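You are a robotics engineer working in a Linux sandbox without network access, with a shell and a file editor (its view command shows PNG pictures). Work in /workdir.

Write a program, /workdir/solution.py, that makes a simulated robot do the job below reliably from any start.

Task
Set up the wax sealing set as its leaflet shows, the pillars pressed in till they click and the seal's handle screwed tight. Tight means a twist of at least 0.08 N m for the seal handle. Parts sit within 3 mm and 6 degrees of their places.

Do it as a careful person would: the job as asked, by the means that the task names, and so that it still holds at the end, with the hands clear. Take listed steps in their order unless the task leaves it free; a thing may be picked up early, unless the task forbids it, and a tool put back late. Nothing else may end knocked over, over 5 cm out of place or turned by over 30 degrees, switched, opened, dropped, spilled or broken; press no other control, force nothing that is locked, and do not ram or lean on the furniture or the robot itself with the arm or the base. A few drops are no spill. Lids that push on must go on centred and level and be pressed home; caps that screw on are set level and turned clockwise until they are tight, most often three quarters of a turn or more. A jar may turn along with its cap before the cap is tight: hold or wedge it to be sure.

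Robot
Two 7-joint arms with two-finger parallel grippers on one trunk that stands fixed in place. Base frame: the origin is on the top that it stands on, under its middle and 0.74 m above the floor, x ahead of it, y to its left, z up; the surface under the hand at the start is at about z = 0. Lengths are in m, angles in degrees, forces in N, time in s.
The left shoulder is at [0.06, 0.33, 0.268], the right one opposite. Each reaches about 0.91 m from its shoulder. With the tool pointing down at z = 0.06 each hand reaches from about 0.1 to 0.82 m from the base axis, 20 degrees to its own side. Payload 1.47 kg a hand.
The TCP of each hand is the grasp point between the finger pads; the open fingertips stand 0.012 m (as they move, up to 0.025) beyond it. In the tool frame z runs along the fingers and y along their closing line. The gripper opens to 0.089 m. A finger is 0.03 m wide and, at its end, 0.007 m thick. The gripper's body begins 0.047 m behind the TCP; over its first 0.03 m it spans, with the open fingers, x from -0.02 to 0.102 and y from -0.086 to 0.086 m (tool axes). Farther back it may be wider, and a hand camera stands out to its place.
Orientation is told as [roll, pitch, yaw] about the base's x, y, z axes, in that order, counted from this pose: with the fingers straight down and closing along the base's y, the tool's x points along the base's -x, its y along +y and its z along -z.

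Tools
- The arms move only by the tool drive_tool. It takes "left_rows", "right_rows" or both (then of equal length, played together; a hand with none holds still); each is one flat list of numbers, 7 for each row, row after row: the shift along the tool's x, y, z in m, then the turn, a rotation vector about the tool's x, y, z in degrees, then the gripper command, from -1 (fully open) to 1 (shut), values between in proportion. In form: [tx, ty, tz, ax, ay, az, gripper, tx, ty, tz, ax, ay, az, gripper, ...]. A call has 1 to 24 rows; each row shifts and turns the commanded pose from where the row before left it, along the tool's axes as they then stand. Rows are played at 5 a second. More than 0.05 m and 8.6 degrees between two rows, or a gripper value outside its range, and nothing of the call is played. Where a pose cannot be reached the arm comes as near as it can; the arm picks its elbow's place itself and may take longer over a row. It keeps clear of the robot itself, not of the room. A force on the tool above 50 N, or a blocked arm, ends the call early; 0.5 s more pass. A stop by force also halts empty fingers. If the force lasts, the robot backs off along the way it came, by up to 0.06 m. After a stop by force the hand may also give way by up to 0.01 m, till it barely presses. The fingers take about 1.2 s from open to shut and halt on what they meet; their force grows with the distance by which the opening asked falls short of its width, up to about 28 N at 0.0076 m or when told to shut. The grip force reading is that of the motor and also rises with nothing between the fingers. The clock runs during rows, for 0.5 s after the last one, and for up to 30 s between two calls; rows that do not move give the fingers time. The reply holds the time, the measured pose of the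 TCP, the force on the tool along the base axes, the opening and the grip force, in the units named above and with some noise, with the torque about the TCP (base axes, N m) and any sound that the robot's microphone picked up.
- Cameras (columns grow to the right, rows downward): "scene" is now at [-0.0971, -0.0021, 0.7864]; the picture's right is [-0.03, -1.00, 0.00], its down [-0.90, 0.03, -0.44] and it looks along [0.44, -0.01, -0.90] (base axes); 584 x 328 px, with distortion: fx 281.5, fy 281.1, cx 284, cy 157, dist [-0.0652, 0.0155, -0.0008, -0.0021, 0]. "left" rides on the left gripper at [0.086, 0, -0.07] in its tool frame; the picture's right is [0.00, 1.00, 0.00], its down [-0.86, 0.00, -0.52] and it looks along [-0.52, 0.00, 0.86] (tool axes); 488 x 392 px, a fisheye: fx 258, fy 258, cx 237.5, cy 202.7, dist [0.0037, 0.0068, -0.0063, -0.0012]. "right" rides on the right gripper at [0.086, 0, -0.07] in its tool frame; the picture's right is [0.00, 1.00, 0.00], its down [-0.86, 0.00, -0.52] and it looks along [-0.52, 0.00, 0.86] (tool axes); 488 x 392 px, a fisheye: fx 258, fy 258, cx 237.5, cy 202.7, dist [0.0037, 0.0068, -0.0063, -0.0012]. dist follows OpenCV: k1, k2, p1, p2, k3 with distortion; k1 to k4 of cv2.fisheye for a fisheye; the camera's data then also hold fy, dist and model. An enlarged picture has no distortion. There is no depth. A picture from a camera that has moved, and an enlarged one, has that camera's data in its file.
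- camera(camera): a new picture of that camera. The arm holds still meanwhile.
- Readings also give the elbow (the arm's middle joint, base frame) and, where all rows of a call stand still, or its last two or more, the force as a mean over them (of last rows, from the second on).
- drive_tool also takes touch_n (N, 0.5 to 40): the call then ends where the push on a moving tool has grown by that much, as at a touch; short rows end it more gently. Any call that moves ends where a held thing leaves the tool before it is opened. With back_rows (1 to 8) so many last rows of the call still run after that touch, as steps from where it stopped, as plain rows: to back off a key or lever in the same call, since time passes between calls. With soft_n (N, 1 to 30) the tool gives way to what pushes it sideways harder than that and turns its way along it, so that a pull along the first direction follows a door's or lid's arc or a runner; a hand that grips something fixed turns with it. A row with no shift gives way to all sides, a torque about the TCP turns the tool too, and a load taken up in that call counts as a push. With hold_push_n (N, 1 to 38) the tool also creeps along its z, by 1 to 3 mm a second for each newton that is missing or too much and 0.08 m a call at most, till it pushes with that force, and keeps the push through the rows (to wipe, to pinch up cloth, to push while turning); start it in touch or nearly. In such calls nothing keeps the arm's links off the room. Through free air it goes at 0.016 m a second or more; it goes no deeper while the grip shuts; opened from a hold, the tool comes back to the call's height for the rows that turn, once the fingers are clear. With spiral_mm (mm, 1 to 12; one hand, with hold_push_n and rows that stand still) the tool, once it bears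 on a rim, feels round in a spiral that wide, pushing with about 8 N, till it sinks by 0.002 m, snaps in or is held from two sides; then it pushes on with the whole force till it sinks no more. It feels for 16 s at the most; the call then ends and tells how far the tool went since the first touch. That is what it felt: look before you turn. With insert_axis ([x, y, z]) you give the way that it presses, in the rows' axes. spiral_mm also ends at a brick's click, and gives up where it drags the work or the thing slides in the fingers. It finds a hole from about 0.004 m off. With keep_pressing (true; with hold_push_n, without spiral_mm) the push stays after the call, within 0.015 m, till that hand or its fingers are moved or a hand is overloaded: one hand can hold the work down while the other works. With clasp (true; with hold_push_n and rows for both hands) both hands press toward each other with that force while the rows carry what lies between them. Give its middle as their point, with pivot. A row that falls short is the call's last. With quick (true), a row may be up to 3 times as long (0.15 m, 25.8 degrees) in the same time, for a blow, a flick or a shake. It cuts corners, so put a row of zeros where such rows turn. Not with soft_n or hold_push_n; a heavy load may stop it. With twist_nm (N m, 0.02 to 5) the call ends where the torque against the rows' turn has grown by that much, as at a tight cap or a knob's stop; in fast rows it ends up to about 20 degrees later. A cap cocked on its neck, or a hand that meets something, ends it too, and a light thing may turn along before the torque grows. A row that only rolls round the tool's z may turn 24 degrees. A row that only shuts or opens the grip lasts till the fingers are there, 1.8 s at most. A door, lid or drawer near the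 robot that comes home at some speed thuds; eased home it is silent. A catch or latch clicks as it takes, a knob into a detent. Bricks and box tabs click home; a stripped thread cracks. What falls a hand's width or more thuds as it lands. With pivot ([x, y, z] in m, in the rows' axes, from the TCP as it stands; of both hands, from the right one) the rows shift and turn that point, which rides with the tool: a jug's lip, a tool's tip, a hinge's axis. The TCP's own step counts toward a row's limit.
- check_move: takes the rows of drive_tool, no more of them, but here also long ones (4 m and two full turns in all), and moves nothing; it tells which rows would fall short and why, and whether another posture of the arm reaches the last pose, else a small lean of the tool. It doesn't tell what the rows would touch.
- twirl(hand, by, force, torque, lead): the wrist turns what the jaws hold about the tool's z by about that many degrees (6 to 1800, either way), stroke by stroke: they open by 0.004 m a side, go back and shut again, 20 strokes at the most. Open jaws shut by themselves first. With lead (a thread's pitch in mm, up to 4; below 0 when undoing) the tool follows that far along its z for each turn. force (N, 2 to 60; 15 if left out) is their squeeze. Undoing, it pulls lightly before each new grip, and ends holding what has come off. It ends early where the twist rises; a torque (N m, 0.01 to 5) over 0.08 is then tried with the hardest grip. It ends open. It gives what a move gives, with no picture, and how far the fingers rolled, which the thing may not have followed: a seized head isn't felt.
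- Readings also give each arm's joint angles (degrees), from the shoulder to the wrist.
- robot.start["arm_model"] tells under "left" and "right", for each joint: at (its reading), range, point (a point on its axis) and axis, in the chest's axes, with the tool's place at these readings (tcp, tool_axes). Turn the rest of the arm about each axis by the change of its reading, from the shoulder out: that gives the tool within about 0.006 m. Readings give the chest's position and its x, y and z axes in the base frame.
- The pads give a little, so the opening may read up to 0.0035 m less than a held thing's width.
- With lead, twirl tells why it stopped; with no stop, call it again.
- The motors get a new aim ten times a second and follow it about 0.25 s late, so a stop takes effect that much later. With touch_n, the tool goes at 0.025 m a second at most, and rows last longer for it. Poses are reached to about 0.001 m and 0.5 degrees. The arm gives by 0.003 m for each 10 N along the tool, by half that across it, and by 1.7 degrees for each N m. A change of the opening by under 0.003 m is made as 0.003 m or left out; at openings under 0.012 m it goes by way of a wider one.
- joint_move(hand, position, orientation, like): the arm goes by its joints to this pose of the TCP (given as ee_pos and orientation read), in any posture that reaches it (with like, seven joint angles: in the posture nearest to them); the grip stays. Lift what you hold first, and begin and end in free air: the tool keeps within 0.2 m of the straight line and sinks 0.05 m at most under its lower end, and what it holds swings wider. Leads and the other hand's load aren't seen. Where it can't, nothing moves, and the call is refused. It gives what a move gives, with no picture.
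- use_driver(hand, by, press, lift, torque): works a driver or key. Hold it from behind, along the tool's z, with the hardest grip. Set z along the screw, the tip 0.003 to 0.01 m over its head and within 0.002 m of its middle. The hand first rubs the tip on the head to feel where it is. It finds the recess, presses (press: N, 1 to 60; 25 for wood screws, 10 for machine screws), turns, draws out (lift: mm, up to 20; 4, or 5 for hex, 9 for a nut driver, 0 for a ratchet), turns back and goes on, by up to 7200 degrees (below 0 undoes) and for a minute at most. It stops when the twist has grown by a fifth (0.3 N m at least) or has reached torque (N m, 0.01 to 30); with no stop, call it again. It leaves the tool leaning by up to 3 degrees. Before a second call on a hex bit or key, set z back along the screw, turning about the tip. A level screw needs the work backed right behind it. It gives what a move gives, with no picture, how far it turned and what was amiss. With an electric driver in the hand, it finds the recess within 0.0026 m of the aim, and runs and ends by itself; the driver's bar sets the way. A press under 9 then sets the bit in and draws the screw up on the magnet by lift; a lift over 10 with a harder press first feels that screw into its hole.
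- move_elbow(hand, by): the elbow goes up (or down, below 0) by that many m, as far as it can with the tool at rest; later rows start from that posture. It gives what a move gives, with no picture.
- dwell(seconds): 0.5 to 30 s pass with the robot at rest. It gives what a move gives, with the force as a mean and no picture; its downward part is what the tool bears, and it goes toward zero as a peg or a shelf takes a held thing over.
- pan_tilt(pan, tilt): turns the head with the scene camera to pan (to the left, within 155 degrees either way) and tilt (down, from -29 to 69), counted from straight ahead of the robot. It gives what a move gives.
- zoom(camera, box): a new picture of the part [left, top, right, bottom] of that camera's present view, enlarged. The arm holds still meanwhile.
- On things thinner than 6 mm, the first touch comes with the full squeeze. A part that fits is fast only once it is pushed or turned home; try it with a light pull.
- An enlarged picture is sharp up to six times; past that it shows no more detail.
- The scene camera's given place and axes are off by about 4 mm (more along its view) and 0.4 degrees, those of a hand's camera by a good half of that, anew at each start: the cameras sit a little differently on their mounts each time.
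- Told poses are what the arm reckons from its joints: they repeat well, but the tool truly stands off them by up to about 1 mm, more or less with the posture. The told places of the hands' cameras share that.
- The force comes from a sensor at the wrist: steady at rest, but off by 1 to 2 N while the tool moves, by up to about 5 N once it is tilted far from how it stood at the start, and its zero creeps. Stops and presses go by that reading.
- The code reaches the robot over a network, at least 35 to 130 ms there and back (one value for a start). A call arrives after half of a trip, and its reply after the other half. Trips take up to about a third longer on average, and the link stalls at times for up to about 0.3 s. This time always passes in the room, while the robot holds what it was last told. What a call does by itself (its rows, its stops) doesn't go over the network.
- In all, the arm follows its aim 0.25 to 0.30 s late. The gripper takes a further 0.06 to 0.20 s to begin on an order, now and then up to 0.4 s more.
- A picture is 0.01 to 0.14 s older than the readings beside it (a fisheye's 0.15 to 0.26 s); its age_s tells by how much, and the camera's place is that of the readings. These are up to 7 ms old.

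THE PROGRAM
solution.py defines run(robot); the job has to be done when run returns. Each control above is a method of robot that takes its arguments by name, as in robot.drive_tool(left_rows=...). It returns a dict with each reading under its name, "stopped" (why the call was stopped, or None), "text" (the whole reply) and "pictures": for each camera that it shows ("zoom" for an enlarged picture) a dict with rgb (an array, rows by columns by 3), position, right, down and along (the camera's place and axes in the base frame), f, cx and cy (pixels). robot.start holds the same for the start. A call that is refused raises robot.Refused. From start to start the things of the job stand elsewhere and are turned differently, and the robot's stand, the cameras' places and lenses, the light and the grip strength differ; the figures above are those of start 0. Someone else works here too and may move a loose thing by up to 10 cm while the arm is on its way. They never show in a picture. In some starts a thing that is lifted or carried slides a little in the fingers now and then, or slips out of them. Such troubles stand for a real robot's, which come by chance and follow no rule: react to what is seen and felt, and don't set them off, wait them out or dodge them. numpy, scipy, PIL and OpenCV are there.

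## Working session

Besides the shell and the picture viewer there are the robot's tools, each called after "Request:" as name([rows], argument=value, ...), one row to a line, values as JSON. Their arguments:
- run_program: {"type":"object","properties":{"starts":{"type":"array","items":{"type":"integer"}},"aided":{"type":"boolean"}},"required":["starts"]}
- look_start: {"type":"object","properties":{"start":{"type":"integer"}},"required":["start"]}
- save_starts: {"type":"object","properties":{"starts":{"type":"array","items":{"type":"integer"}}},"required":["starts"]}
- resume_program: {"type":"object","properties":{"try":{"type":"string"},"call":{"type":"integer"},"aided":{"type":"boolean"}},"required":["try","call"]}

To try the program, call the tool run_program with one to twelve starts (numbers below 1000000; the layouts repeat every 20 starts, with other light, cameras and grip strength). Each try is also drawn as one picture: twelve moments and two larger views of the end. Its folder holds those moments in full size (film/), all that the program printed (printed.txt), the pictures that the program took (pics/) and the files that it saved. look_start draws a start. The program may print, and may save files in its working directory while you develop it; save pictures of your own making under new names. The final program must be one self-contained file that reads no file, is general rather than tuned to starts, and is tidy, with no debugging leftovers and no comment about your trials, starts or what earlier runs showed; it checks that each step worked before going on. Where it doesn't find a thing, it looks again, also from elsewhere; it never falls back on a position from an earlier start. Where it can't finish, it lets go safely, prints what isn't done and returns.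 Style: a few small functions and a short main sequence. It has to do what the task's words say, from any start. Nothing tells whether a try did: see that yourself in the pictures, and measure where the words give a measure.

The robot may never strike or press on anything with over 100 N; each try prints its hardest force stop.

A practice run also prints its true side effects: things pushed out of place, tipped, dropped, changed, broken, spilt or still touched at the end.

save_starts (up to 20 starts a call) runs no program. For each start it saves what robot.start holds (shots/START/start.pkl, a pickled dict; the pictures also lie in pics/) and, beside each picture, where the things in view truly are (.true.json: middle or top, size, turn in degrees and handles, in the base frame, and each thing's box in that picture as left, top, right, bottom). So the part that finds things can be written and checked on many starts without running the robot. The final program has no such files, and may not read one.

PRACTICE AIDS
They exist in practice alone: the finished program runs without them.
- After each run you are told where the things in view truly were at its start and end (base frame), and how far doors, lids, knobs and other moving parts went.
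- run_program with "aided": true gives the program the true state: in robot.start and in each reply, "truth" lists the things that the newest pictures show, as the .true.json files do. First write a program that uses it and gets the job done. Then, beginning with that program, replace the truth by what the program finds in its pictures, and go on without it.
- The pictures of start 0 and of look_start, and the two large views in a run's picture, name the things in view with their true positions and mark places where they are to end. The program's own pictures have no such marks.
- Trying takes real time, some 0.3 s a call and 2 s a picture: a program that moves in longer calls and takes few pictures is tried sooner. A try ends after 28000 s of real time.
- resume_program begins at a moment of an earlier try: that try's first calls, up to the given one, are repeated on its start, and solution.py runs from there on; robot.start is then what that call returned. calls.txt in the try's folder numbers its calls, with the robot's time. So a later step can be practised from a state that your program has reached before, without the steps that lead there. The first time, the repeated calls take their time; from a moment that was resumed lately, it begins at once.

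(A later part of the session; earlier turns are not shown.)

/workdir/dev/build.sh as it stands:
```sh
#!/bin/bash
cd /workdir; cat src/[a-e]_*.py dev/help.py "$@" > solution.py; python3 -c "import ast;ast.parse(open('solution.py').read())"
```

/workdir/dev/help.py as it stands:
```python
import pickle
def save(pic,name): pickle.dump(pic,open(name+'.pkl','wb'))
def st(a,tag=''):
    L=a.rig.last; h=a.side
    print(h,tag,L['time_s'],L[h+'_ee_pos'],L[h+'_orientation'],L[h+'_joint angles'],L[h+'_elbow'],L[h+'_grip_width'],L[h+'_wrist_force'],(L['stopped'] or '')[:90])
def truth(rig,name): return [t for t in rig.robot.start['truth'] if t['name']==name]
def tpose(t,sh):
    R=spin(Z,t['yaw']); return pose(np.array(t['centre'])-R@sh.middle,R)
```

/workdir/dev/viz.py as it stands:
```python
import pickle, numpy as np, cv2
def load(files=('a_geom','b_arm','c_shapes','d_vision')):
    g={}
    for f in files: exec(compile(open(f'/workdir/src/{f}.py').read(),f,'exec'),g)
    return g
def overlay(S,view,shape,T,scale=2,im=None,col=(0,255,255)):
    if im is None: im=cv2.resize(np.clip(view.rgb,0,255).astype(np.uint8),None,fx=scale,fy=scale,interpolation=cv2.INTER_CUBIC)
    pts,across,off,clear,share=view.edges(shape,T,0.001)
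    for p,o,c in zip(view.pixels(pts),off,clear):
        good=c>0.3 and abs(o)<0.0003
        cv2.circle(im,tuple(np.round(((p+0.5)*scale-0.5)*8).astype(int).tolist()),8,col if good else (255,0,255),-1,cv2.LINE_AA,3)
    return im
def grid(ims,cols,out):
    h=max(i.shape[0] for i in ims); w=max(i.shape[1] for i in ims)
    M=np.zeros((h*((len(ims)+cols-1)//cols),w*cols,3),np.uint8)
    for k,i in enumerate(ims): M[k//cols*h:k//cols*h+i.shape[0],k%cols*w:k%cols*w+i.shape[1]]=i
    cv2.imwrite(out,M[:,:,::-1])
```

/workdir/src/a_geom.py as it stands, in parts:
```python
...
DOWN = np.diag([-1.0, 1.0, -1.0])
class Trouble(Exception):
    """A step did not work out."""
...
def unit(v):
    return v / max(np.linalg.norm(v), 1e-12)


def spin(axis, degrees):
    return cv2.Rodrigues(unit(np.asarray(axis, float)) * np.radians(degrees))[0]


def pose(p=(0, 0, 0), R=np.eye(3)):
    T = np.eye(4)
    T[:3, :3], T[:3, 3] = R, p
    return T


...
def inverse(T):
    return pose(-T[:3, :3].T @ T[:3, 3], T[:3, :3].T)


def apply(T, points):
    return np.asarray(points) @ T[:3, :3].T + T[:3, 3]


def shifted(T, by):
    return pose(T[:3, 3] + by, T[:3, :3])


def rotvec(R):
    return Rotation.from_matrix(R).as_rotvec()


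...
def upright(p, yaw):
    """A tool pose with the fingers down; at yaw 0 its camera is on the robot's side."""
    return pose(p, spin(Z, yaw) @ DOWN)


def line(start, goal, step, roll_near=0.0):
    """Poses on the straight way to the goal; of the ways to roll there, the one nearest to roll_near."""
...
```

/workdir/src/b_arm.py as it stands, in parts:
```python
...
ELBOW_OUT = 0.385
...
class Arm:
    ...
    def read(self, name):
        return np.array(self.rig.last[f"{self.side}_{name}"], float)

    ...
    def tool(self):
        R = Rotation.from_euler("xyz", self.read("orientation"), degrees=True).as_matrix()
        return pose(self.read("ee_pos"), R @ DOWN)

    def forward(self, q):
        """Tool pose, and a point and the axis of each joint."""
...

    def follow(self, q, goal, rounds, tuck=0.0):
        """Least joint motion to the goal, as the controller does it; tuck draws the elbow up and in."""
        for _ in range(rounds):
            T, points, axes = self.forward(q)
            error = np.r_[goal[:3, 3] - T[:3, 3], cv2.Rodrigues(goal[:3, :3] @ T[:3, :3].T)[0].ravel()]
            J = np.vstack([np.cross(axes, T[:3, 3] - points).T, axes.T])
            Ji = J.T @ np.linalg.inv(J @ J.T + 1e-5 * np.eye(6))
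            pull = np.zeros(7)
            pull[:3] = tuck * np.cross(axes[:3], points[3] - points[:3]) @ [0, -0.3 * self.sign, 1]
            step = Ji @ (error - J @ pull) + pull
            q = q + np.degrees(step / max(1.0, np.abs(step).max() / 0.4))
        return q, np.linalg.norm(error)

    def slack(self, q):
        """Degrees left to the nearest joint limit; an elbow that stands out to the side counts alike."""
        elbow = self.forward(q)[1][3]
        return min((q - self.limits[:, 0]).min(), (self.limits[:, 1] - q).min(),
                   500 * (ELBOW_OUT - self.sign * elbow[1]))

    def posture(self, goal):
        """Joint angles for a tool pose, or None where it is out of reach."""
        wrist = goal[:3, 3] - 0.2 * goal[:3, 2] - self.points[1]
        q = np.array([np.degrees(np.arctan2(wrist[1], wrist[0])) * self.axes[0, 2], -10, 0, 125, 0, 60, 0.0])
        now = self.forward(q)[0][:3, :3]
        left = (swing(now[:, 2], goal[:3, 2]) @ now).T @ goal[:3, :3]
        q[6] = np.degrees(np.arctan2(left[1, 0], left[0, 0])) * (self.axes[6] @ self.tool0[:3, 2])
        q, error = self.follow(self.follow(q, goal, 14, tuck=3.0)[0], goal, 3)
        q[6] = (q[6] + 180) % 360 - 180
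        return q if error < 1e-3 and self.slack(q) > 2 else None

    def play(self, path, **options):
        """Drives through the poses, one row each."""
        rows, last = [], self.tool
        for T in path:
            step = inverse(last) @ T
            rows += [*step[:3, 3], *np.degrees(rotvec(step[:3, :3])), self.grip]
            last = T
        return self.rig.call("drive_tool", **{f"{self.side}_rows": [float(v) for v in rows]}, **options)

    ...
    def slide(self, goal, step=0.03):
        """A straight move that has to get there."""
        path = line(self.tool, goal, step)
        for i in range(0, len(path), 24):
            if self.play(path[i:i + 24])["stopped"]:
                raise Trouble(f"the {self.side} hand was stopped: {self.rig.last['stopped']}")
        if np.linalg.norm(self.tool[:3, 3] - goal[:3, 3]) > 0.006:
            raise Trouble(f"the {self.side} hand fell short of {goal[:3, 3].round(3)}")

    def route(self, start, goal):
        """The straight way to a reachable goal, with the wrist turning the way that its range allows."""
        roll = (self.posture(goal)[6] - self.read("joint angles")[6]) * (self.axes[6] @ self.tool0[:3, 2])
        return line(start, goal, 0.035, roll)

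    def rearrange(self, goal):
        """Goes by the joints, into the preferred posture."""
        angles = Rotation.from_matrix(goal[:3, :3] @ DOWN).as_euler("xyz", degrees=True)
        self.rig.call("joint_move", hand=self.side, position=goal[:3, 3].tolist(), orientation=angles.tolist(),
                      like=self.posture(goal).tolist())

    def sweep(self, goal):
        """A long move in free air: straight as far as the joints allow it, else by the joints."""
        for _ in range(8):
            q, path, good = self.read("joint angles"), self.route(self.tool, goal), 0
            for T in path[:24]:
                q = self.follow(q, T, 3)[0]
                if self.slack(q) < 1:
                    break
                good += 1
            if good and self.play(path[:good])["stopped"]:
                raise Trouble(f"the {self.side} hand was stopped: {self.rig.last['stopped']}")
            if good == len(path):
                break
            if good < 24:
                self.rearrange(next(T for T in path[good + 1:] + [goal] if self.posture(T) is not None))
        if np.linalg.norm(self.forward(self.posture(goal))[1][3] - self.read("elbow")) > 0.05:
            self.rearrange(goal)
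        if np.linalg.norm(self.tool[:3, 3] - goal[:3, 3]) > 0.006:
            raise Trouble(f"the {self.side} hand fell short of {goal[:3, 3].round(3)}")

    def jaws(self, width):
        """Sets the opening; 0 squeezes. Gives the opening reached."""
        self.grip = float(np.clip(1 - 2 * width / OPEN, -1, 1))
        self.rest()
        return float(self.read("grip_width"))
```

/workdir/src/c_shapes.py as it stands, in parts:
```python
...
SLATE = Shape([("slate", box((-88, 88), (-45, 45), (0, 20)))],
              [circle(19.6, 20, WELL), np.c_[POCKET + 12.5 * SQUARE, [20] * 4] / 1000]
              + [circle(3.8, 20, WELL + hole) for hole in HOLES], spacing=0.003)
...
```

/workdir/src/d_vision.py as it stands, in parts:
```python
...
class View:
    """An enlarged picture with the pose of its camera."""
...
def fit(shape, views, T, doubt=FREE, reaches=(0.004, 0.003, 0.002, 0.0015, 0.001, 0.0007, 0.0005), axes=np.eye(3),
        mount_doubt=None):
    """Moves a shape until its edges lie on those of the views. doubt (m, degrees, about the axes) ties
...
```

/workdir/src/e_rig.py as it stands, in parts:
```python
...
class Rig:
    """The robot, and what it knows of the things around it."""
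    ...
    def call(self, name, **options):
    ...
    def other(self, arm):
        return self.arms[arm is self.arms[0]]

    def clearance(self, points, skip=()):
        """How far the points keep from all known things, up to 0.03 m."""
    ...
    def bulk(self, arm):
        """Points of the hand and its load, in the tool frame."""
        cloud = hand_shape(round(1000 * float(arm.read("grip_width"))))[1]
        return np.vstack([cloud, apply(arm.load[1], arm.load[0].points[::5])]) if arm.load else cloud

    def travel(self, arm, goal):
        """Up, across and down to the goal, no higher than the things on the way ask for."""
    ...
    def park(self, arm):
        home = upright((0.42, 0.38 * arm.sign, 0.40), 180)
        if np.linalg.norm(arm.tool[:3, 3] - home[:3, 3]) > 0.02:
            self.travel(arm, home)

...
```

Request:
run_program(starts=[0,9], aided=true)

```text
start 0: the program ran to its end; ended at 173 s after 104 calls; force stops 0; side effects: none; picture: runs/007_start0/film.png
truly, at the start (base frame, m): slate foot middle [0.27, 0.006, 0.018], turned -92.0 degrees; tea light middle [0.174, -0.065, 0.016], turned 78.0 degrees; stove plate middle [0.257, 0.241, 0.02], turned -92.0 degrees; melting spoon middle [0.394, -0.027, 0.015], turned 100.0 degrees; seal die middle [0.198, -0.214, 0.02], turned -129.0 degrees; brass pillar middle [0.357, 0.274, 0.046], turned -92.0 degrees; brass pillar middle [0.356, 0.229, 0.046], turned -92.0 degrees; brass pillar middle [0.355, 0.184, 0.046], turned -92.0 degrees; brass pillar middle [0.354, 0.139, 0.046], turned -92.0 degrees; seal handle middle [0.212, -0.288, 0.019], turned 165.0 degrees; sealing leaflet middle [0.558, 0.049, 0.133], turned -89.0 degrees; sealing project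 board middle [0.29, 0.006, 0.012], turned -92.0 degrees; painting cloth middle [0.311, 0.507, 0.02], its own corners [[0.293, 0.504, 0.001], [0.252, 0.426, 0.007], [0.356, 0.477, 0.001], [0.405, 0.613, 0.018]], 29% lying open
truly, at the end (base frame, m): slate foot middle [0.27, 0.006, 0.018], turned -92.0 degrees; tea light middle [0.174, -0.065, 0.016], turned 78.0 degrees; stove plate middle [0.257, 0.241, 0.02], turned -92.0 degrees; melting spoon middle [0.394, -0.027, 0.015], turned 100.0 degrees; seal die middle [0.198, -0.214, 0.02], turned -129.0 degrees; brass pillar middle [0.357, 0.274, 0.046], turned -92.0 degrees; brass pillar middle [0.356, 0.229, 0.046], turned -92.0 degrees; brass pillar middle [0.355, 0.184, 0.046], turned -92.0 degrees; brass pillar middle [0.354, 0.139, 0.046], turned -92.0 degrees; seal handle middle [0.212, -0.288, 0.019], turned 165.0 degrees; sealing project board middle [0.29, 0.006, 0.012], turned -92.0 degrees; sealing leaflet middle [0.558, 0.049, 0.133], turned -89.0 degrees; painting cloth middle [0.311, 0.507, 0.02], its own corners [[0.293, 0.504, 0.001], [0.252, 0.426, 0.007], [0.356, 0.477, 0.001], [0.405, 0.613, 0.018]], 29% lying open
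1.7, 55.7, -34.7] [0.046, 0.3392, 0.565] 0.0889 [0.2, -0.2, -0.3] 
right cal 49.7 [0.2699, 0.0056, 0.188] [0.0, -0.2, -179.8] [46.2, -11.4, 11.2, 135.8, 2.9, 55.6, 55.5] [0.047, -0.328, 0.5649] 0.0889 [0.2, 0.1, 0.2] 
right cal 53.8 [0.2697, 0.0061, 0.1878] [0.1, -0.2, -90.2] [53.0, -11.2, 4.9, 135.8, 1.0, 55.5, -32.5] [0.0529, -0.332, 0.5659] 0.0889 [0.1, 0.0, 0.2] 
right cal 57.6 [0.2697, 0.0063, 0.1885] [0.1, -0.2, -0.1] [59.9, -11.5, -1.7, 136.1, -0.5, 55.2, -121.4] [0.058, -0.337, 0.566] 0.0889 [0.0, 0.0, 0.1] 
right cal 66.5 [0.2694, 0.0061, 0.1887] [-0.1, -0.1, 90.1] [37.8, -12.1, 19.5, 135.9, 4.8, 55.5, 144.1] [0.0389, -0.3239, 0.5649] 0.0889 [0.0, 0.1, 0.0] 
right seal handle 71.4 [0.2698, -0.2716, 0.1394] [-0.2, 0.4, 59.9] [5.8, -50.8, 11.3, 170.9, 9.6, 59.9, 128.1] [-0.1349, -0.3392, 0.4931] 0.0889 [0.2, 0.1, -0.1] 
right seal handle 88.8 [0.2693, -0.2739, 0.1391] [-0.2, -0.2, -30.1] [-8.4, -54.6, 25.9, 170.4, 23.1, 63.2, -153.5] [-0.146, -0.2761, 0.476] 0.0889 [0.2, -0.1, 0.0] 
left seal die 103.2 [0.183, -0.1557, 0.1398] [-0.1, 0.1, -149.9] [77.6, 11.9, -1.9, 117.5, 0.5, 50.8, 105.5] [0.086, 0.2208, 0.544] 0.0889 [0.2, -0.5, -0.3] 
TROUBLE seal die the left hand fell short of [ 0.183 -0.156  0.14 ]
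right melting spoon 125.0 [0.3943, -0.0274, 0.1349] [0.1, 0.0, -180.0] [39.3, 3.6, 2.9, 129.1, -0.3, 47.3, 42.4] [0.1129, -0.2829, 0.557] 0.0889 [0.1, 0.0, 0.2] 
right melting spoon 129.7 [0.3941, -0.0267, 0.1351] [0.0, 0.0, 60.2] [41.7, 3.6, 0.6, 129.0, -0.1, 47.4, 162.1] [0.113, -0.2819, 0.5569] 0.0889 [0.2, 0.1, 0.3] 
left tea light 143.2 [0.1744, -0.0649, 0.1361] [-0.1, 0.0, -179.9] [73.0, -3.5, 0.8, 137.2, 0.1, 46.4, 73.9] [0.069, 0.297, 0.564] 0.0889 [0.5, -0.5, -0.1] 
left tea light 151.7 [0.174, -0.0648, 0.137] [0.0, 0.1, -59.9] [74.3, -3.7, -0.4, 137.2, 0.0, 46.5, -166.0] [0.069, 0.298, 0.564] 0.0889 [0.4, -0.5, -0.3] 
left stove plate 156.6 [0.2577, 0.2409, 0.1408] [0.2, 0.0, 29.7] [14.3, -51.3, 11.2, 170.9, 9.9, 60.4, -134.0] [-0.1329, 0.3688, 0.491] 0.0889 [0.2, -0.7, -0.1] 
left stove plate 166.1 [0.257, 0.2415, 0.1401] [0.0, 0.1, 150.1] [-4.5, -57.2, 30.9, 170.1, 28.2, 65.7, -28.8] [-0.159, 0.2859, 0.465] 0.0889 [0.5, -0.5, 0.0] 
left rack 168.3 [0.3554, 0.2056, 0.1652] [0.1, -0.1, 149.6] [-16.9, -31.2, 38.2, 150.8, 22.6, 56.9, -26.2] [-0.042, 0.265, 0.54] 0.0889 [0.5, -0.3, -0.1] 
left rack 172.8 [0.3554, 0.2063, 0.1672] [-0.1, -0.3, 30.0] [6.3, -26.4, 16.2, 151.8, 8.6, 53.7, -134.2] [-0.0259, 0.3251, 0.5531] 0.0889 [0.1, -0.4, 0.0]

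start 9: the program ran to its end; ended at 145 s after 85 calls; force stops 0; side effects: none; picture: runs/007_start9/film.png
truly, at the start (base frame, m): slate foot middle [0.297, -0.146, 0.018], turned 67.0 degrees; tea light middle [0.108, -0.172, 0.012], turned 127.0 degrees; stove plate middle [0.204, 0.11, 0.02], turned -90.0 degrees; melting spoon middle [0.372, -0.319, 0.009], turned -93.0 degrees; seal die middle [0.202, -0.318, 0.02], turned 99.0 degrees; brass pillar middle [0.304, 0.146, 0.046], turned -90.0 degrees; brass pillar middle [0.304, 0.101, 0.046], turned -90.0 degrees; brass pillar middle [0.304, 0.056, 0.046], turned -90.0 degrees; brass pillar middle [0.304, 0.011, 0.046], turned -90.0 degrees; seal handle middle [0.236, -0.476, 0.011], turned 141.0 degrees; sealing leaflet middle [0.519, -0.089, 0.133], turned -91.0 degrees; sealing project board middle [0.244, -0.124, 0.012], turned -90.0 degrees
truly, at the end (base frame, m): slate foot middle [0.297, -0.146, 0.018], turned 67.0 degrees; tea light middle [0.108, -0.172, 0.012], turned 127.0 degrees; stove plate middle [0.204, 0.11, 0.02], turned -90.0 degrees; melting spoon middle [0.372, -0.319, 0.009], turned -93.0 degrees; seal die middle [0.202, -0.318, 0.02], turned 99.0 degrees; brass pillar middle [0.304, 0.146, 0.046], turned -90.0 degrees; brass pillar middle [0.304, 0.101, 0.046], turned -90.0 degrees; brass pillar middle [0.304, 0.056, 0.046], turned -90.0 degrees; brass pillar middle [0.304, 0.011, 0.046], turned -90.0 degrees; seal handle middle [0.236, -0.476, 0.011], turned 141.0 degrees; sealing project board middle [0.244, -0.124, 0.012], turned -90.0 degrees; sealing leaflet middle [0.519, -0.089, 0.133], turned -91.0 degrees; painting cloth middle [0.261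, 0.357, 0.02], its own corners [[0.243, 0.354, 0.001], [0.202, 0.276, 0.007], [0.306, 0.327, 0.001], [0.355, 0.463, 0.018]], 29% lying open
60.1, -114.1] [0.126, 0.228, 0.5401] 0.0888 [-0.5, 0.1, -0.2] 
left cal 40.3 [0.2968, -0.1461, 0.1875] [0.3, 0.0, 90.1] [58.1, 13.9, 5.9, 106.3, -1.3, 59.9, -25.5] [0.1202, 0.224, 0.5402] 0.0888 [-0.1, 0.2, 0.0] 
right cal 51.7 [0.2969, -0.1456, 0.188] [-0.1, -0.1, -180.0] [16.8, -33.6, 19.6, 152.4, 12.5, 60.2, 27.0] [-0.061, -0.348, 0.5388] 0.0888 [0.0, -0.1, 0.2] 
right cal 56.8 [0.2967, -0.1462, 0.1881] [-0.2, -0.1, 90.0] [16.7, -34.0, 19.8, 152.7, 12.5, 60.1, 117.1] [-0.063, -0.3479, 0.539] 0.0888 [-0.1, 0.0, 0.2] 
right cal 69.6 [0.2967, -0.1459, 0.1881] [0.1, 0.0, -0.3] [24.8, -32.5, 12.2, 152.7, 7.7, 59.4, -148.5] [-0.0489, -0.368, 0.543] 0.0888 [-0.1, 0.3, 0.1] 
right cal 73.6 [0.297, -0.1459, 0.1881] [0.0, -0.1, -89.7] [5.6, -36.4, 29.8, 151.9, 19.4, 62.1, -69.3] [-0.0789, -0.317, 0.531] 0.0888 [0.0, 0.1, -0.1] 
right seal handle 84.2 [0.2356, -0.4758, 0.1307] [-0.2, 0.2, -90.3] [-53.3, -46.5, 15.4, 170.1, 13.3, 56.3, -139.8] [-0.035, -0.1789, 0.5061] 0.0888 [-0.2, 0.1, 0.3] 
right seal handle 90.0 [0.2354, -0.4758, 0.1312] [0.1, 0.1, 150.0] [-52.5, -46.9, 14.5, 170.4, 12.7, 56.2, -19.6] [-0.039, -0.18, 0.505] 0.0888 [0.0, -0.3, 0.3] 
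right seal die 93.0 [0.2616, -0.3127, 0.1901] [0.0, 0.1, -179.8] [-24.1, -64.3, 24.6, 165.1, 22.6, 78.0, -18.1] [-0.153, -0.211, 0.4381] 0.0888 [-0.1, 0.0, 0.0] 
TROUBLE seal die no place to look at [ 0.202 -0.318  0.02 ] from
right melting spoon 95.8 [0.3722, -0.3198, 0.1289] [-0.1, 0.0, 179.7] [-35.8, -28.0, 38.7, 155.8, 23.0, 49.1, -15.7] [-0.003, -0.2441, 0.5461] 0.0888 [-0.1, 0.1, 0.0] 
right melting spoon 101.8 [0.3718, -0.3189, 0.1292] [0.1, 0.1, 60.0] [-21.0, -24.3, 23.8, 156.3, 13.1, 47.0, 111.9] [-0.004, -0.283, 0.5549] 0.0888 [-0.1, 0.1, 0.0] 
TROUBLE tea light no free way for the left hand to [ 0.102 -0.112  0.132]
TROUBLE tea light no free way for the left hand to [ 0.102 -0.112  0.132]
right stove plate 115.7 [0.2041, 0.1102, 0.1397] [-0.2, -0.1, 179.8] [72.2, 5.2, -0.4, 126.3, 0.3, 48.4, 71.8] [0.0839, -0.2551, 0.555] 0.0888 [-0.2, 0.1, 0.1] 
right stove plate 124.1 [0.2042, 0.1098, 0.1396] [0.5, -0.1, 59.9] [55.6, 5.3, 16.3, 126.4, -1.4, 48.3, -167.1] [0.0919, -0.258, 0.5547] 0.0888 [-0.3, 0.2, 0.2] 
left rack 140.0 [0.3038, 0.0778, 0.1664] [0.0, 0.0, -179.9] [28.1, -19.5, 17.4, 146.4, 7.2, 52.4, 40.3] [0.008, 0.34, 0.5612] 0.0888 [0.0, 0.1, 0.0] 
left rack 144.6 [0.3039, 0.0786, 0.1662] [-0.1, -0.2, -60.4] [7.8, -23.1, 36.7, 146.1, 17.0, 53.9, 151.7] [-0.0198, 0.3089, 0.5541] 0.0888 [0.2, 0.0, 0.0]
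```

```bash
cd /workdir; sed -n 55,70p runs/007_start0/calls.txt | tr '\n' ';'; cat > dev/t2.py <<'E'
import sys,time; sys.path.insert(0,'/workdir/dev')
from viz import *
S=load(); globals().update(S); exec(open('/workdir/dev/help.py').read())
np.set_printoptions(precision=2,suppress=True,linewidth=200)
for run in sys.argv[1:]:
  D=pickle.load(open(f'/workdir/runs/{run}/D.pkl','rb'))
  t=[t for t in D['truth'] if t['name']=='slate foot'][0]; T0=tpose(t,SLATE)
  ims=[]
  for side in('left','right'):
    vs=[View(p) for p in D['cal'+side]]
    for v in vs:
        T,s=fit(SLATE,[v],T0,reaches=(.006,.004,.003,.002,.001,.0007,.0005,.0005)); print(' single',(T[:3,3]-T0[:3,3])*1000,np.degrees(rotvec(T[:3,:3]@T0[:3,:3].T)),round(s,2))
    T,s=fit(SLATE,vs,T0,(.02,.02,.0003,.1,.1,10),reaches=(.006,.004,.003,.002,.001,.0007,.0005,.0005),mount_doubt=(.003,)*3+(.4,)*3)
    M=inverse(vs[0].told)@vs[0].camera
    print(side,(T[:3,3]-T0[:3,3])*1000,np.degrees(rotvec(T[:3,:3]@T0[:3,:3].T)),s,'mount',M[:3,3]*1000,np.degrees(rotvec(M[:3,:3])))
    for v in vs:
        T1,s=fit(SLATE,[v],T,reaches=(.001,.0007,.0005,.0005)); print('   single',(T1[:3,3]-T[:3,3])*1000,np.degrees(rotvec(T1[:3,:3]@T[:3,:3].T)),round(s,2))
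        ims.append(overlay(S,v,SLATE,T,1))
grid(ims[::2],4,'/workdir/dev/m.png')
E
python3 dev/t2.py 007_start0 007_start9
```

```text
55 88.9 s zoom;56 93.4 s drive_tool;57 94.9 s joint_move;58 99.3 s drive_tool;59 102.5 s joint_move;60 103.2 s drive_tool;61 103.3 s zoom;62 105.3 s drive_tool;63 109.9 s drive_tool;64 110.6 s drive_tool;65 111.4 s drive_tool;66 113.0 s drive_tool;67 114.5 s joint_move;68 117.3 s drive_tool;69 118.8 s joint_move;70 122.0 s drive_tool; single [-0.32  0.83  1.08] [ 0.03 -0.16  0.21] 0.9
 single [-0.75 -2.32  1.39] [ 0.04 -0.05  0.2 ] 0.88
 single [ 3.29 -3.64 -0.58] [-0.49 -9.68  0.22] 0.58
 single [2.85 0.14 1.45] [-0.23 -0.2   0.2 ] 0.81
left [ 1.04 -1.09  0.01] [-0.05 -0.06  0.24] 0.8575423680970844 mount [ 0.91 -2.22  0.36] [-0.1   0.19  0.07]
   single [-0.07  0.07 -0.25] [-0.12 -0.    0.01] 0.9
   single [0.06 0.04 0.06] [-0.01 -0.19  0.01] 0.88
   single [-0.04 -0.11  0.18] [ 0.09 -0.03  0.02] 0.89
   single [-0.05 -0.04  0.11] [-0.08  0.06  0.01] 0.81
 single [-0.68 -3.66 -4.24] [-0.2  -0.01  0.68] 0.89
 single [ 2.99 -1.87 -3.85] [-0.   -0.15  0.65] 0.88
 single [ 1.76  1.87 -3.94] [0.08 0.05 0.68] 0.88
 single [-1.73  0.16 -3.84] [-0.2   0.18  0.66] 0.79
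right [ 0.6  -0.84 -0.03] [-0.05 -0.02  0.63] 0.7917796202974482 mount [-1.35  0.42 -4.02] [-0.14 -0.22 -0.06]
   single [-0.18 -0.38 -0.35] [ 0.07  0.16 -0.01] 0.89
   single [-0.05  0.09  0.04] [-0.09  0.09 -0.04] 0.88
   single [ 0.04  0.26 -0.05] [-0.09 -0.07 -0.01] 0.88
   single [ 0.1  -0.1   0.06] [-0.   -0.03 -0.03] 0.79
 single [-1.77 -0.38 -4.05] [ 0.25 -0.17 -0.31] 0.82
 single [-0.41 -2.06 -4.13] [ 0.13  0.32 -0.32] 0.78
 single [ 1.76 -0.67 -4.22] [-0.54  0.05 -0.32] 0.78
 single [ 0.18  1.37 -4.35] [-0.32 -0.16 -0.28] 0.66
left [-0.07 -0.5  -0.05] [-0.07  0.01 -0.25] 0.7354556105389206 mount [-0.5   0.06 -4.52] [-0.14  0.15  0.06]
   single [ 0.   -0.13  0.1 ] [ 0.16 -0.04 -0.03] 0.82
   single [-0.11  0.1   0.03] [ 0.06  0.14 -0.05] 0.78
   single [ 0.15  0.08 -0.05] [-0.32 -0.1  -0.05] 0.78
   single [ 0.03  0.19 -0.19] [-0.12 -0.01 -0.01] 0.66
 single [2.54 3.11 2.45] [ 0.11 -0.17 -0.58] 0.86
 single [ 2.91 -1.94  2.03] [ 0.06 -0.23 -0.65] 0.75
 single [-2.19 -2.43  2.17] [-0.12 -0.07 -0.59] 0.84
 single [-2.67  2.5   2.56] [ 0.16 -0.1  -0.57] 0.82
right [0.11 0.27 0.03] [ 0.   -0.03 -0.55] 0.7993961110102802 mount [2.05 0.53 3.13] [-0.06  0.16  0.04]
   single [0.08 0.04 0.1 ] [-0.05 -0.08  0.02] 0.86
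   single [ 0.01  0.14 -0.33] [ 0.12 -0.04 -0.05] 0.75
   single [ 0.05  0.08 -0.18] [ 0.04 -0.11  0.01] 0.84
   single [ 0.03 -0.11  0.21] [ 0.1  -0.23  0.04] 0.82
```

View /workdir/dev/m.png

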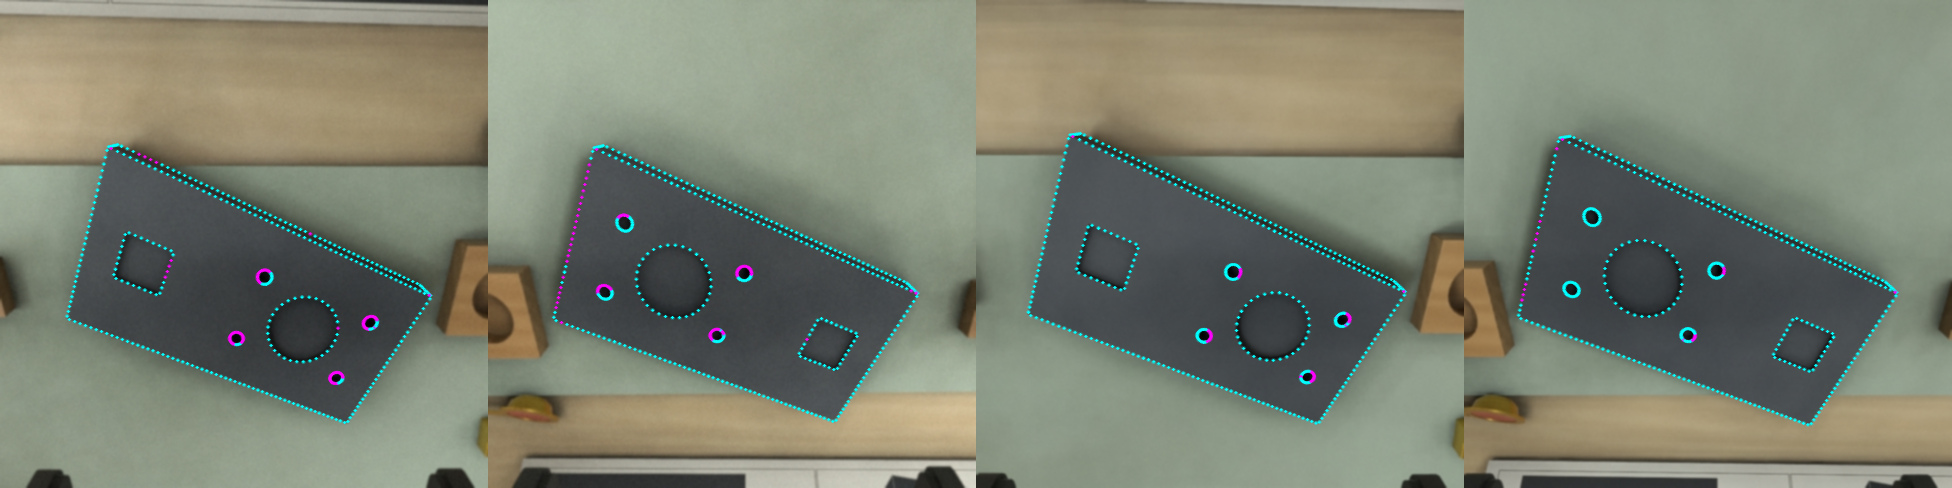

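```bash
cd /workdir; cat > dev/x.py <<'E'
def probe(g,arm,path):
    rows,last=[],arm.tool
    for T in path:
        step=inverse(last)@T; rows+=[*step[:3,3],*np.degrees(rotvec(step[:3,:3])),arm.grip]; last=T
    return g.call('check_move',**{arm.side+'_rows':[float(v) for v in rows]})['text']
def run(robot):
    g=Rig(robot); L,R=g.arms
    g.park(L); g.park(R); st(R)
    out=[]
    for yaw in (90,150,210,270):
        g.travel(L,upright((0.28,-0.05,0.2),yaw))
        for tgt in [(0.183,-0.156,0.14),(0.108,-0.172,0.03),(0.164,-0.288,0.035),(0.164,-0.288,0.14),(0.13,-0.134,0.035),(0.12,0.0,0.035)]:
            T=upright(tgt,yaw); mid=upright((tgt[0]+0.08,tgt[1]+0.04,tgt[2]),yaw)
            print(yaw,tgt,round(g.clearance(apply(T,g.bulk(L)),['table']),3),probe(g,L,[mid,T])[:230])
E
dev/build.sh dev/x.py
```

```text
(no output)
```

Request:
run_program(starts=[0])

```text
start 0: the program ran to its end; ended at 28 s after 33 calls; force stops 0; side effects: none; picture: runs/008_start0/film.png
truly, at the start (base frame, m): slate foot middle [0.27, 0.006, 0.018], turned -92.0 degrees; tea light middle [0.174, -0.065, 0.016], turned 78.0 degrees; stove plate middle [0.257, 0.241, 0.02], turned -92.0 degrees; melting spoon middle [0.394, -0.027, 0.015], turned 100.0 degrees; seal die middle [0.198, -0.214, 0.02], turned -129.0 degrees; brass pillar middle [0.357, 0.274, 0.046], turned -92.0 degrees; brass pillar middle [0.356, 0.229, 0.046], turned -92.0 degrees; brass pillar middle [0.355, 0.184, 0.046], turned -92.0 degrees; brass pillar middle [0.354, 0.139, 0.046], turned -92.0 degrees; seal handle middle [0.212, -0.288, 0.019], turned 165.0 degrees; sealing leaflet middle [0.558, 0.049, 0.133], turned -89.0 degrees; sealing project board middle [0.29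, 0.006, 0.012], turned -92.0 degrees; painting cloth middle [0.311, 0.507, 0.02], its own corners [[0.293, 0.504, 0.001], [0.252, 0.426, 0.007], [0.356, 0.477, 0.001], [0.405, 0.613, 0.018]], 29% lying open
truly, at the end (base frame, m): slate foot middle [0.27, 0.006, 0.018], turned -92.0 degrees; tea light middle [0.174, -0.065, 0.016], turned 78.0 degrees; stove plate middle [0.257, 0.241, 0.02], turned -92.0 degrees; melting spoon middle [0.394, -0.027, 0.015], turned 100.0 degrees; seal die middle [0.198, -0.214, 0.02], turned -129.0 degrees; brass pillar middle [0.357, 0.274, 0.046], turned -92.0 degrees; brass pillar middle [0.356, 0.229, 0.046], turned -92.0 degrees; brass pillar middle [0.355, 0.184, 0.046], turned -92.0 degrees; brass pillar middle [0.354, 0.139, 0.046], turned -92.0 degrees; seal handle middle [0.212, -0.288, 0.019], turned 165.0 degrees; sealing project board middle [0.29, 0.006, 0.012], turned -92.0 degrees; sealing leaflet middle [0.558, 0.049, 0.133], turned -89.0 degrees

150 (0.183, -0.156, 0.14) 0.003 every row is in reach
150 (0.108, -0.172, 0.03) -0.02 left hand would fall short: row 2 (row 2: the arm would meet the other arm; short by 0.017 m and 0.0 degrees; no clear posture reaches the last pose from here; it does with the tool turned by [4.0, -15.0, 0.0] degrees about the ba
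150 (0.164, -0.288, 0.035) -0.086 left hand would fall short: row 2 (row 2: the arm would meet the other arm; short by 0.053 m and 0.0 degrees; no clear posture reaches the last pose from here)
150 (0.164, -0.288, 0.14) -0.086 left hand would fall short: row 2 (row 2: the arm would meet the other arm; short by 0.061 m and 0.0 degrees; no clear posture reaches the last pose from here)
150 (0.13, -0.134, 0.035) 0.02 every row is in reach
150 (0.12, 0.0, 0.035) 0.004 every row is in reach
210 (0.183, -0.156, 0.14) 0.021 every row is in reach
210 (0.108, -0.172, 0.03) -0.035 left hand would fall short: row 2 (row 2: the arm would meet the other arm; short by 0.017 m and 0.0 degrees; no clear posture reaches the last pose from here; it does with the tool turned by [-4.0, -14.0, 0.0] degrees about the b
210 (0.164, -0.288, 0.035) -0.065 left hand would fall short: row 2 (row 2: the arm would meet the other arm; short by 0.052 m and 0.0 degrees; no clear posture reaches the last pose from here; it does with the tool turned by [-29.0, 8.0, 0.0] degrees about the ba
210 (0.164, -0.288, 0.14) -0.065 left hand would fall short: row 2 (row 2: the arm would meet the other arm; short by 0.062 m and 0.0 degrees; no clear posture reaches the last pose from here)
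210 (0.13, -0.134, 0.035) 0.008 every row is in reach
210 (0.12, 0.0, 0.035) 0.007 every row is in reach
270 (0.183, -0.156, 0.14) 0.014 every row is in reach
270 (0.108, -0.172, 0.03) -0.022 left hand would fall short: row 2 (row 2: the arm would meet the other arm; short by 0.015 m and 0.0 degrees; no clear posture reaches the last pose from here; it does with the tool turned by [0.0, 15.0, 0.0] degrees about the bas
270 (0.164, -0.288, 0.035) -0.066 left hand would fall short: row 2 (row 2: the arm would meet the other arm; short by 0.052 m and 0.0 degrees; no clear posture reaches the last pose from here)
270 (0.164, -0.288, 0.14) -0.084 left hand would fall short: row 2 (row 2: the arm would meet the other arm; short by 0.055 m and 0.0 degrees; no clear posture reaches the last pose from here)
270 (0.13, -0.134, 0.035) 0.02 every row is in reach
270 (0.12, 0.0, 0.035) -0.008 every row is in reach
```

```bash
cd /workdir; cat $(ls -d runs/* | tail -1)/printed.txt | sed 's/left hand would fall short//; s/the last pose from here//' | head -12
```

```text
right  13.8 [0.4197, -0.3801, 0.4003] [0.0, -0.1, 179.9] [-37.1, -22.5, 21.9, 108.8, 8.2, 92.3, -16.2] [0.0181, -0.274, 0.557] 0.0889 [-0.1, 0.0, -0.1] 
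90 (0.183, -0.156, 0.14) 0.006 every row is in reach
90 (0.108, -0.172, 0.03) -0.039 : row 2 (row 2: the arm would meet the other arm; short by 0.017 m and 0.0 degrees; no clear posture reaches ; it does with the tool turned by [-11.0, -11.0, 0.0] degrees about the 
90 (0.164, -0.288, 0.035) -0.073 : row 2 (row 2: the arm would meet the other arm; short by 0.053 m and 0.0 degrees; no clear posture reaches )
90 (0.164, -0.288, 0.14) -0.084 : row 2 (row 2: the arm would meet the other arm; short by 0.052 m and 0.0 degrees; no clear posture reaches )
90 (0.13, -0.134, 0.035) 0.001 every row is in reach
90 (0.12, 0.0, 0.035) -0.008 every row is in reach
150 (0.183, -0.156, 0.14) 0.003 every row is in reach
150 (0.108, -0.172, 0.03) -0.02 : row 2 (row 2: the arm would meet the other arm; short by 0.017 m and 0.0 degrees; no clear posture reaches ; it does with the tool turned by [4.0, -15.0, 0.0] degrees about the ba
150 (0.164, -0.288, 0.035) -0.086 : row 2 (row 2: the arm would meet the other arm; short by 0.053 m and 0.0 degrees; no clear posture reaches )
150 (0.164, -0.288, 0.14) -0.086 : row 2 (row 2: the arm would meet the other arm; short by 0.061 m and 0.0 degrees; no clear posture reaches )
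150 (0.13, -0.134, 0.035) 0.02 every row is in reach
```

```bash
cd /workdir; cat > dev/x.py <<'E'
def probe(g,arm,path):
    rows,last=[],arm.tool
    for T in path:
        step=inverse(last)@T; rows+=[*step[:3,3],*np.degrees(rotvec(step[:3,:3])),arm.grip]; last=T
    return g.call('check_move',**{arm.side+'_rows':[float(v) for v in rows]})['text']
def run(robot):
    g=Rig(robot); L,R=g.arms
    g.park(L); g.park(R)
    rng=np.random.default_rng(0); log=[]
    for arm in (L,R):
        home=upright((0.3,-0.1,0.2),180) if arm is L else upright((0.36,-0.28,0.2),180)
        g.travel(arm,home); n=0
        while n<250:
            az=rng.uniform(-60,90); r=rng.uniform(0.09,0.22); p=np.array([0.06,-0.33,rng.choice([0.035,0.035,0.08,0.14])])+r*spin(Z,az)@X
            T=pose(p,spin(spin(Z,az+rng.uniform(-90,90))@Y,rng.uniform(0,40))@spin(Z,rng.uniform(60,300))@DOWN)
            q=arm.posture(T)
            if q is None: continue
            n+=1
            mid=shifted(T,0.05*spin(Z,az)@X+0.05*Z)
            path=arm.route(arm.tool,mid); path=path[::-3][::-1]+[T]
            log.append((arm.side,T,q,probe(g,arm,path),len(path),g.last[g.other(arm).side+'_joint angles']))
        g.park(arm)
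    save(log,'log')
    # handover: handle along u, ferrule at c
    c=np.array([0.30,0,0.16]); u=unit(np.array([0,1,1.0]))
    for roll in (0,90):
        zA=unit(np.array([0,1,-1.0])); A=pose(c-0.018*zA,np.column_stack([-u,np.cross(zA,-u),zA]))
        if roll==0: g.travel(R,A); R.jaws(0.014); st(R)
        zB=-u; xB=spin(zB,roll)@unit(np.array([0,-1,1.0])); 
        for xs in (1,-1):
            B=lambda d: pose(c+d*u,np.column_stack([xs*xB,np.cross(zB,xs*xB),zB]))
            if L.posture(B(0.14)) is None: print('no',roll,xs); continue
            L.sweep(B(0.16)); L.jaws(0.045); st(L)
            print(roll,xs,probe(g,L,[B(d) for d in np.arange(0.12,0.025,-0.01)])[:200])
E
dev/build.sh dev/x.py
```

```text
(no output)
```

Request:
run_program(starts=[0])

```text
start 0: the program crashed; ended at 21 s after 15 calls; force stops 0; side effects: none; picture: runs/009_start0/film.png
truly, at the start (base frame, m): slate foot middle [0.27, 0.006, 0.018], turned -92.0 degrees; tea light middle [0.174, -0.065, 0.016], turned 78.0 degrees; stove plate middle [0.257, 0.241, 0.02], turned -92.0 degrees; melting spoon middle [0.394, -0.027, 0.015], turned 100.0 degrees; seal die middle [0.198, -0.214, 0.02], turned -129.0 degrees; brass pillar middle [0.357, 0.274, 0.046], turned -92.0 degrees; brass pillar middle [0.356, 0.229, 0.046], turned -92.0 degrees; brass pillar middle [0.355, 0.184, 0.046], turned -92.0 degrees; brass pillar middle [0.354, 0.139, 0.046], turned -92.0 degrees; seal handle middle [0.212, -0.288, 0.019], turned 165.0 degrees; sealing leaflet middle [0.558, 0.049, 0.133], turned -89.0 degrees; sealing project board middle [0.29, 0.006, 0.012], turned -92.0 degrees; painting cloth middle [0.311, 0.507, 0.02], its own corners [[0.293, 0.504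, 0.001], [0.252, 0.426, 0.007], [0.356, 0.477, 0.001], [0.405, 0.613, 0.018]], 29% lying open
truly, at the end (base frame, m): slate foot middle [0.27, 0.006, 0.018], turned -92.0 degrees; tea light middle [0.174, -0.065, 0.016], turned 78.0 degrees; stove plate middle [0.257, 0.241, 0.02], turned -92.0 degrees; melting spoon middle [0.394, -0.027, 0.015], turned 100.0 degrees; seal die middle [0.198, -0.214, 0.02], turned -129.0 degrees; brass pillar middle [0.357, 0.274, 0.046], turned -92.0 degrees; brass pillar middle [0.356, 0.229, 0.046], turned -92.0 degrees; brass pillar middle [0.355, 0.184, 0.046], turned -92.0 degrees; brass pillar middle [0.354, 0.139, 0.046], turned -92.0 degrees; seal handle middle [0.212, -0.288, 0.019], turned 165.0 degrees; sealing project board middle [0.29, 0.006, 0.012], turned -92.0 degrees; sealing leaflet middle [0.558, 0.049, 0.133], turned -89.0 degrees
Traceback (most recent call last):
  File "solution.py", line 547, in run
    path=arm.route(arm.tool,mid); path=path[::-3][::-1]+[T]
  File "solution.py", line 170, in route
    roll = (self.posture(goal)[6] - self.read("joint angles")[6]) * (self.axes[6] @ self.tool0[:3, 2])
            ~~~~~~~~~~~~~~~~~~^^^
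TypeError: 'NoneType' object is not subscriptable
```

```bash
cd /workdir; python3 - <<'E'
s=open('dev/x.py').read()
s=s.replace("            n+=1\n            mid=shifted(T,0.05*spin(Z,az)@X+0.05*Z)\n","            mid=shifted(T,0.05*spin(Z,az)@X+0.05*Z)\n            if arm.posture(mid) is None: continue\n            n+=1\n")
s=s.replace("    return g.call('check_move',**{arm.side+'_rows':[float(v) for v in rows]})['text']","    try: return g.call('check_move',**{arm.side+'_rows':[float(v) for v in rows]})['text']\n    except Trouble as e: return str(e)")
open('dev/x.py','w').write(s)
E
dev/build.sh dev/x.py
```

```text
(no output)
```

Request:
run_program(starts=[0])

```text
start 0: the program crashed; ended at 18 s after 6 calls; force stops 0; side effects: none; picture: runs/010_start0/film.png
truly, at the start (base frame, m): slate foot middle [0.27, 0.006, 0.018], turned -92.0 degrees; tea light middle [0.174, -0.065, 0.016], turned 78.0 degrees; stove plate middle [0.257, 0.241, 0.02], turned -92.0 degrees; melting spoon middle [0.394, -0.027, 0.015], turned 100.0 degrees; seal die middle [0.198, -0.214, 0.02], turned -129.0 degrees; brass pillar middle [0.357, 0.274, 0.046], turned -92.0 degrees; brass pillar middle [0.356, 0.229, 0.046], turned -92.0 degrees; brass pillar middle [0.355, 0.184, 0.046], turned -92.0 degrees; brass pillar middle [0.354, 0.139, 0.046], turned -92.0 degrees; seal handle middle [0.212, -0.288, 0.019], turned 165.0 degrees; sealing leaflet middle [0.558, 0.049, 0.133], turned -89.0 degrees; sealing project board middle [0.29, 0.006, 0.012], turned -92.0 degrees; painting cloth middle [0.311, 0.507, 0.02], its own corners [[0.293, 0.504, 0.001], [0.252, 0.426, 0.007], [0.356, 0.477, 0.001], [0.405, 0.613, 0.018]], 29% lying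 open
truly, at the end (base frame, m): slate foot middle [0.27, 0.006, 0.018], turned -92.0 degrees; tea light middle [0.174, -0.065, 0.016], turned 78.0 degrees; stove plate middle [0.257, 0.241, 0.02], turned -92.0 degrees; melting spoon middle [0.394, -0.027, 0.015], turned 100.0 degrees; seal die middle [0.198, -0.214, 0.02], turned -129.0 degrees; brass pillar middle [0.357, 0.274, 0.046], turned -92.0 degrees; brass pillar middle [0.356, 0.229, 0.046], turned -92.0 degrees; brass pillar middle [0.355, 0.184, 0.046], turned -92.0 degrees; brass pillar middle [0.354, 0.139, 0.046], turned -92.0 degrees; seal handle middle [0.212, -0.288, 0.019], turned 165.0 degrees; sealing project board middle [0.29, 0.006, 0.012], turned -92.0 degrees; sealing leaflet middle [0.558, 0.049, 0.133], turned -89.0 degrees
Traceback (most recent call last):
  File "solution.py", line 431, in call
    reply = getattr(self.robot, name)(**options)
Refused: it found no way there; nothing moved

The above exception was the direct cause of the following exception:

Traceback (most recent call last):
  File "solution.py", line 540, in run
    g.travel(arm,home); n=0
    ~~~~~~~~^^^^^^^^^^
  File "solution.py", line 467, in travel
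    arm.sweep(over)
    ~~~~~~~~~^^^^^^
  File "solution.py", line 195, in sweep
    self.rearrange(goal)
    ~~~~~~~~~~~~~~^^^^^^
  File "solution.py", line 176, in rearrange
    self.rig.call("joint_move", hand=self.side, position=goal[:3, 3].tolist(), orientation=angles.tolist(),
    ~~~~~~~~~~~~~^^^^^^^^^^^^^^^^^^^^^^^^^^^^^^^^^^^^^^^^^^^^^^^^^^^^^^^^^^^^^^^^^^^^^^^^^^^^^^^^^^^^^^^^^^
  File "solution.py", line 433, in call
    raise Trouble(f"{name} was refused: {refusal}") from refusal
<run_path>.Trouble: joint_move was refused: it found no way there; nothing moved
```

```bash
cd /workdir; cat runs/009_start0/calls.txt | head -9 | tr '\n' ';'; echo; cat runs/010_start0/calls.txt | tr '\n' ';'; echo; python3 - <<'E'
import sys; sys.path.insert(0,'/workdir/dev')
from viz import *
S=load(('a_geom','b_arm','c_shapes','d_vision','e_rig')); globals().update(S)
np.set_printoptions(precision=3,suppress=True,linewidth=200)
class Rb: start=pickle.load(open('shots/0/start.pkl','rb'))
g=Rig(Rb); L,R=g.arms
q=L.posture(upright((0.42,0.38,0.4),180)); print(q, L.forward(q)[1][3])
for T in line(upright((0.42,0.38,0.4),180),upright((0.3,-0.1,0.2),180),0.035): q=L.follow(q,T,3)[0]
print(q,L.forward(q)[1][3]); q=L.posture(T); print(q,L.forward(q)[1][3])
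for it in (14,30,100):
    q2=L.follow(np.array([60,-10,0,125,0,60,60.]),T,it,tuck=3)[0]; print(it,q2,L.forward(q2)[1][3])
E
```

```text
1 2.4 s joint_move;2 7.2 s drive_tool;3 12.4 s drive_tool;4 13.8 s joint_move;5 17.6 s drive_tool;6 20.5 s joint_move;7 20.6 s check_move;8 20.6 s check_move;9 20.7 s check_move;
1 2.4 s joint_move;2 7.2 s drive_tool;3 12.4 s drive_tool;4 13.8 s joint_move;5 18.4 s drive_tool;
[-36.852 -22.49   21.82  108.853   8.176  92.136 -16.271] [0.018 0.274 0.557]
[-45.869 -30.619  95.68  112.899  33.237  67.575  36.661] [-0.009  0.183  0.517]
[ 64.522   5.856  -3.794 114.69    0.448  59.455  60.492] [0.098 0.258 0.554]
14 [ 64.039   5.853  -3.293 114.69    0.389  59.455  60.537] [0.099 0.258 0.554]
30 [ 69.075   5.907  -8.503 114.689   1.012  59.461  60.074] [0.096 0.256 0.554]
100 [ 89.241   6.684 -29.449 114.664   3.807  59.555  58.   ] [0.087 0.251 0.554]
```

```bash
cd /workdir; python3 - <<'E'
s=open('/workdir/src/b_arm.py').read()
a=s.index('    def follow('); b=s.index('    def slack(')
s=s[:a]+'''    def follow(self, q, goal, rounds, free=np.ones(7)):
        """The least motion of the free joints to the goal, as the controller does it, and what is left over."""
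        for _ in range(rounds):
            T, points, axes = self.forward(q)
            error = np.r_[goal[:3, 3] - T[:3, 3], cv2.Rodrigues(goal[:3, :3] @ T[:3, :3].T)[0].ravel()]
            if np.linalg.norm(error) < 3e-4:
                break
            J = np.vstack([np.cross(axes, T[:3, 3] - points).T, axes.T]) * free
            step = J.T @ np.linalg.solve(J @ J.T + 1e-5 * np.eye(6), error)
            q = q + np.degrees(step / max(1.0, np.abs(step).max() / 0.4))
        return q, np.linalg.norm(error)

'''+s[b:]
a=s.index('        q, error = self.follow(self.follow('); b=s.index('    def play(')
s=s[:a]+'''        for q[2] in (0, 15, 30, 45):
            q, error = self.follow(q, goal, 14, np.arange(7) != 2)
            if error > 1e-3 or self.sign * self.forward(q)[1][3, 1] < ELBOW_OUT - 0.03:
                break
        q[6] = (q[6] + 180) % 360 - 180
        return q if error < 1e-3 and self.slack(q) > 2 else None

'''+s[b:]
a=s.index('            for T in path[:24]:'); b=s.index('        if np.linalg.norm(self.tool[:3, 3] - goal[:3, 3]) > 0.006:\n            raise Trouble(f"the {self.side} hand fell short of {goal[:3, 3].round(3)}")\n\n    def jaws')
s=s[:a]+'''            for T in path[:24]:
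                q, best = self.follow(q, T, 3)[0], self.posture(T)
                if self.slack(q) < 1 or best is not None and (abs(q[2] - best[2]) > 28 or self.slack(q) < min(8, self.slack(best) - 3)):
                    break
                good += 1
            if good and self.play(path[:good])["stopped"]:
                raise Trouble(f"the {self.side} hand was stopped: {self.rig.last['stopped']}")
            if good == len(path):
                break
            if good < 24:
                self.rearrange(next(T for T in path[good:] if self.posture(T) is not None))
'''+s[b:]
open('/workdir/src/b_arm.py','w').write(s)
E
dev/build.sh dev/x.py
```

```text
(no output)
```

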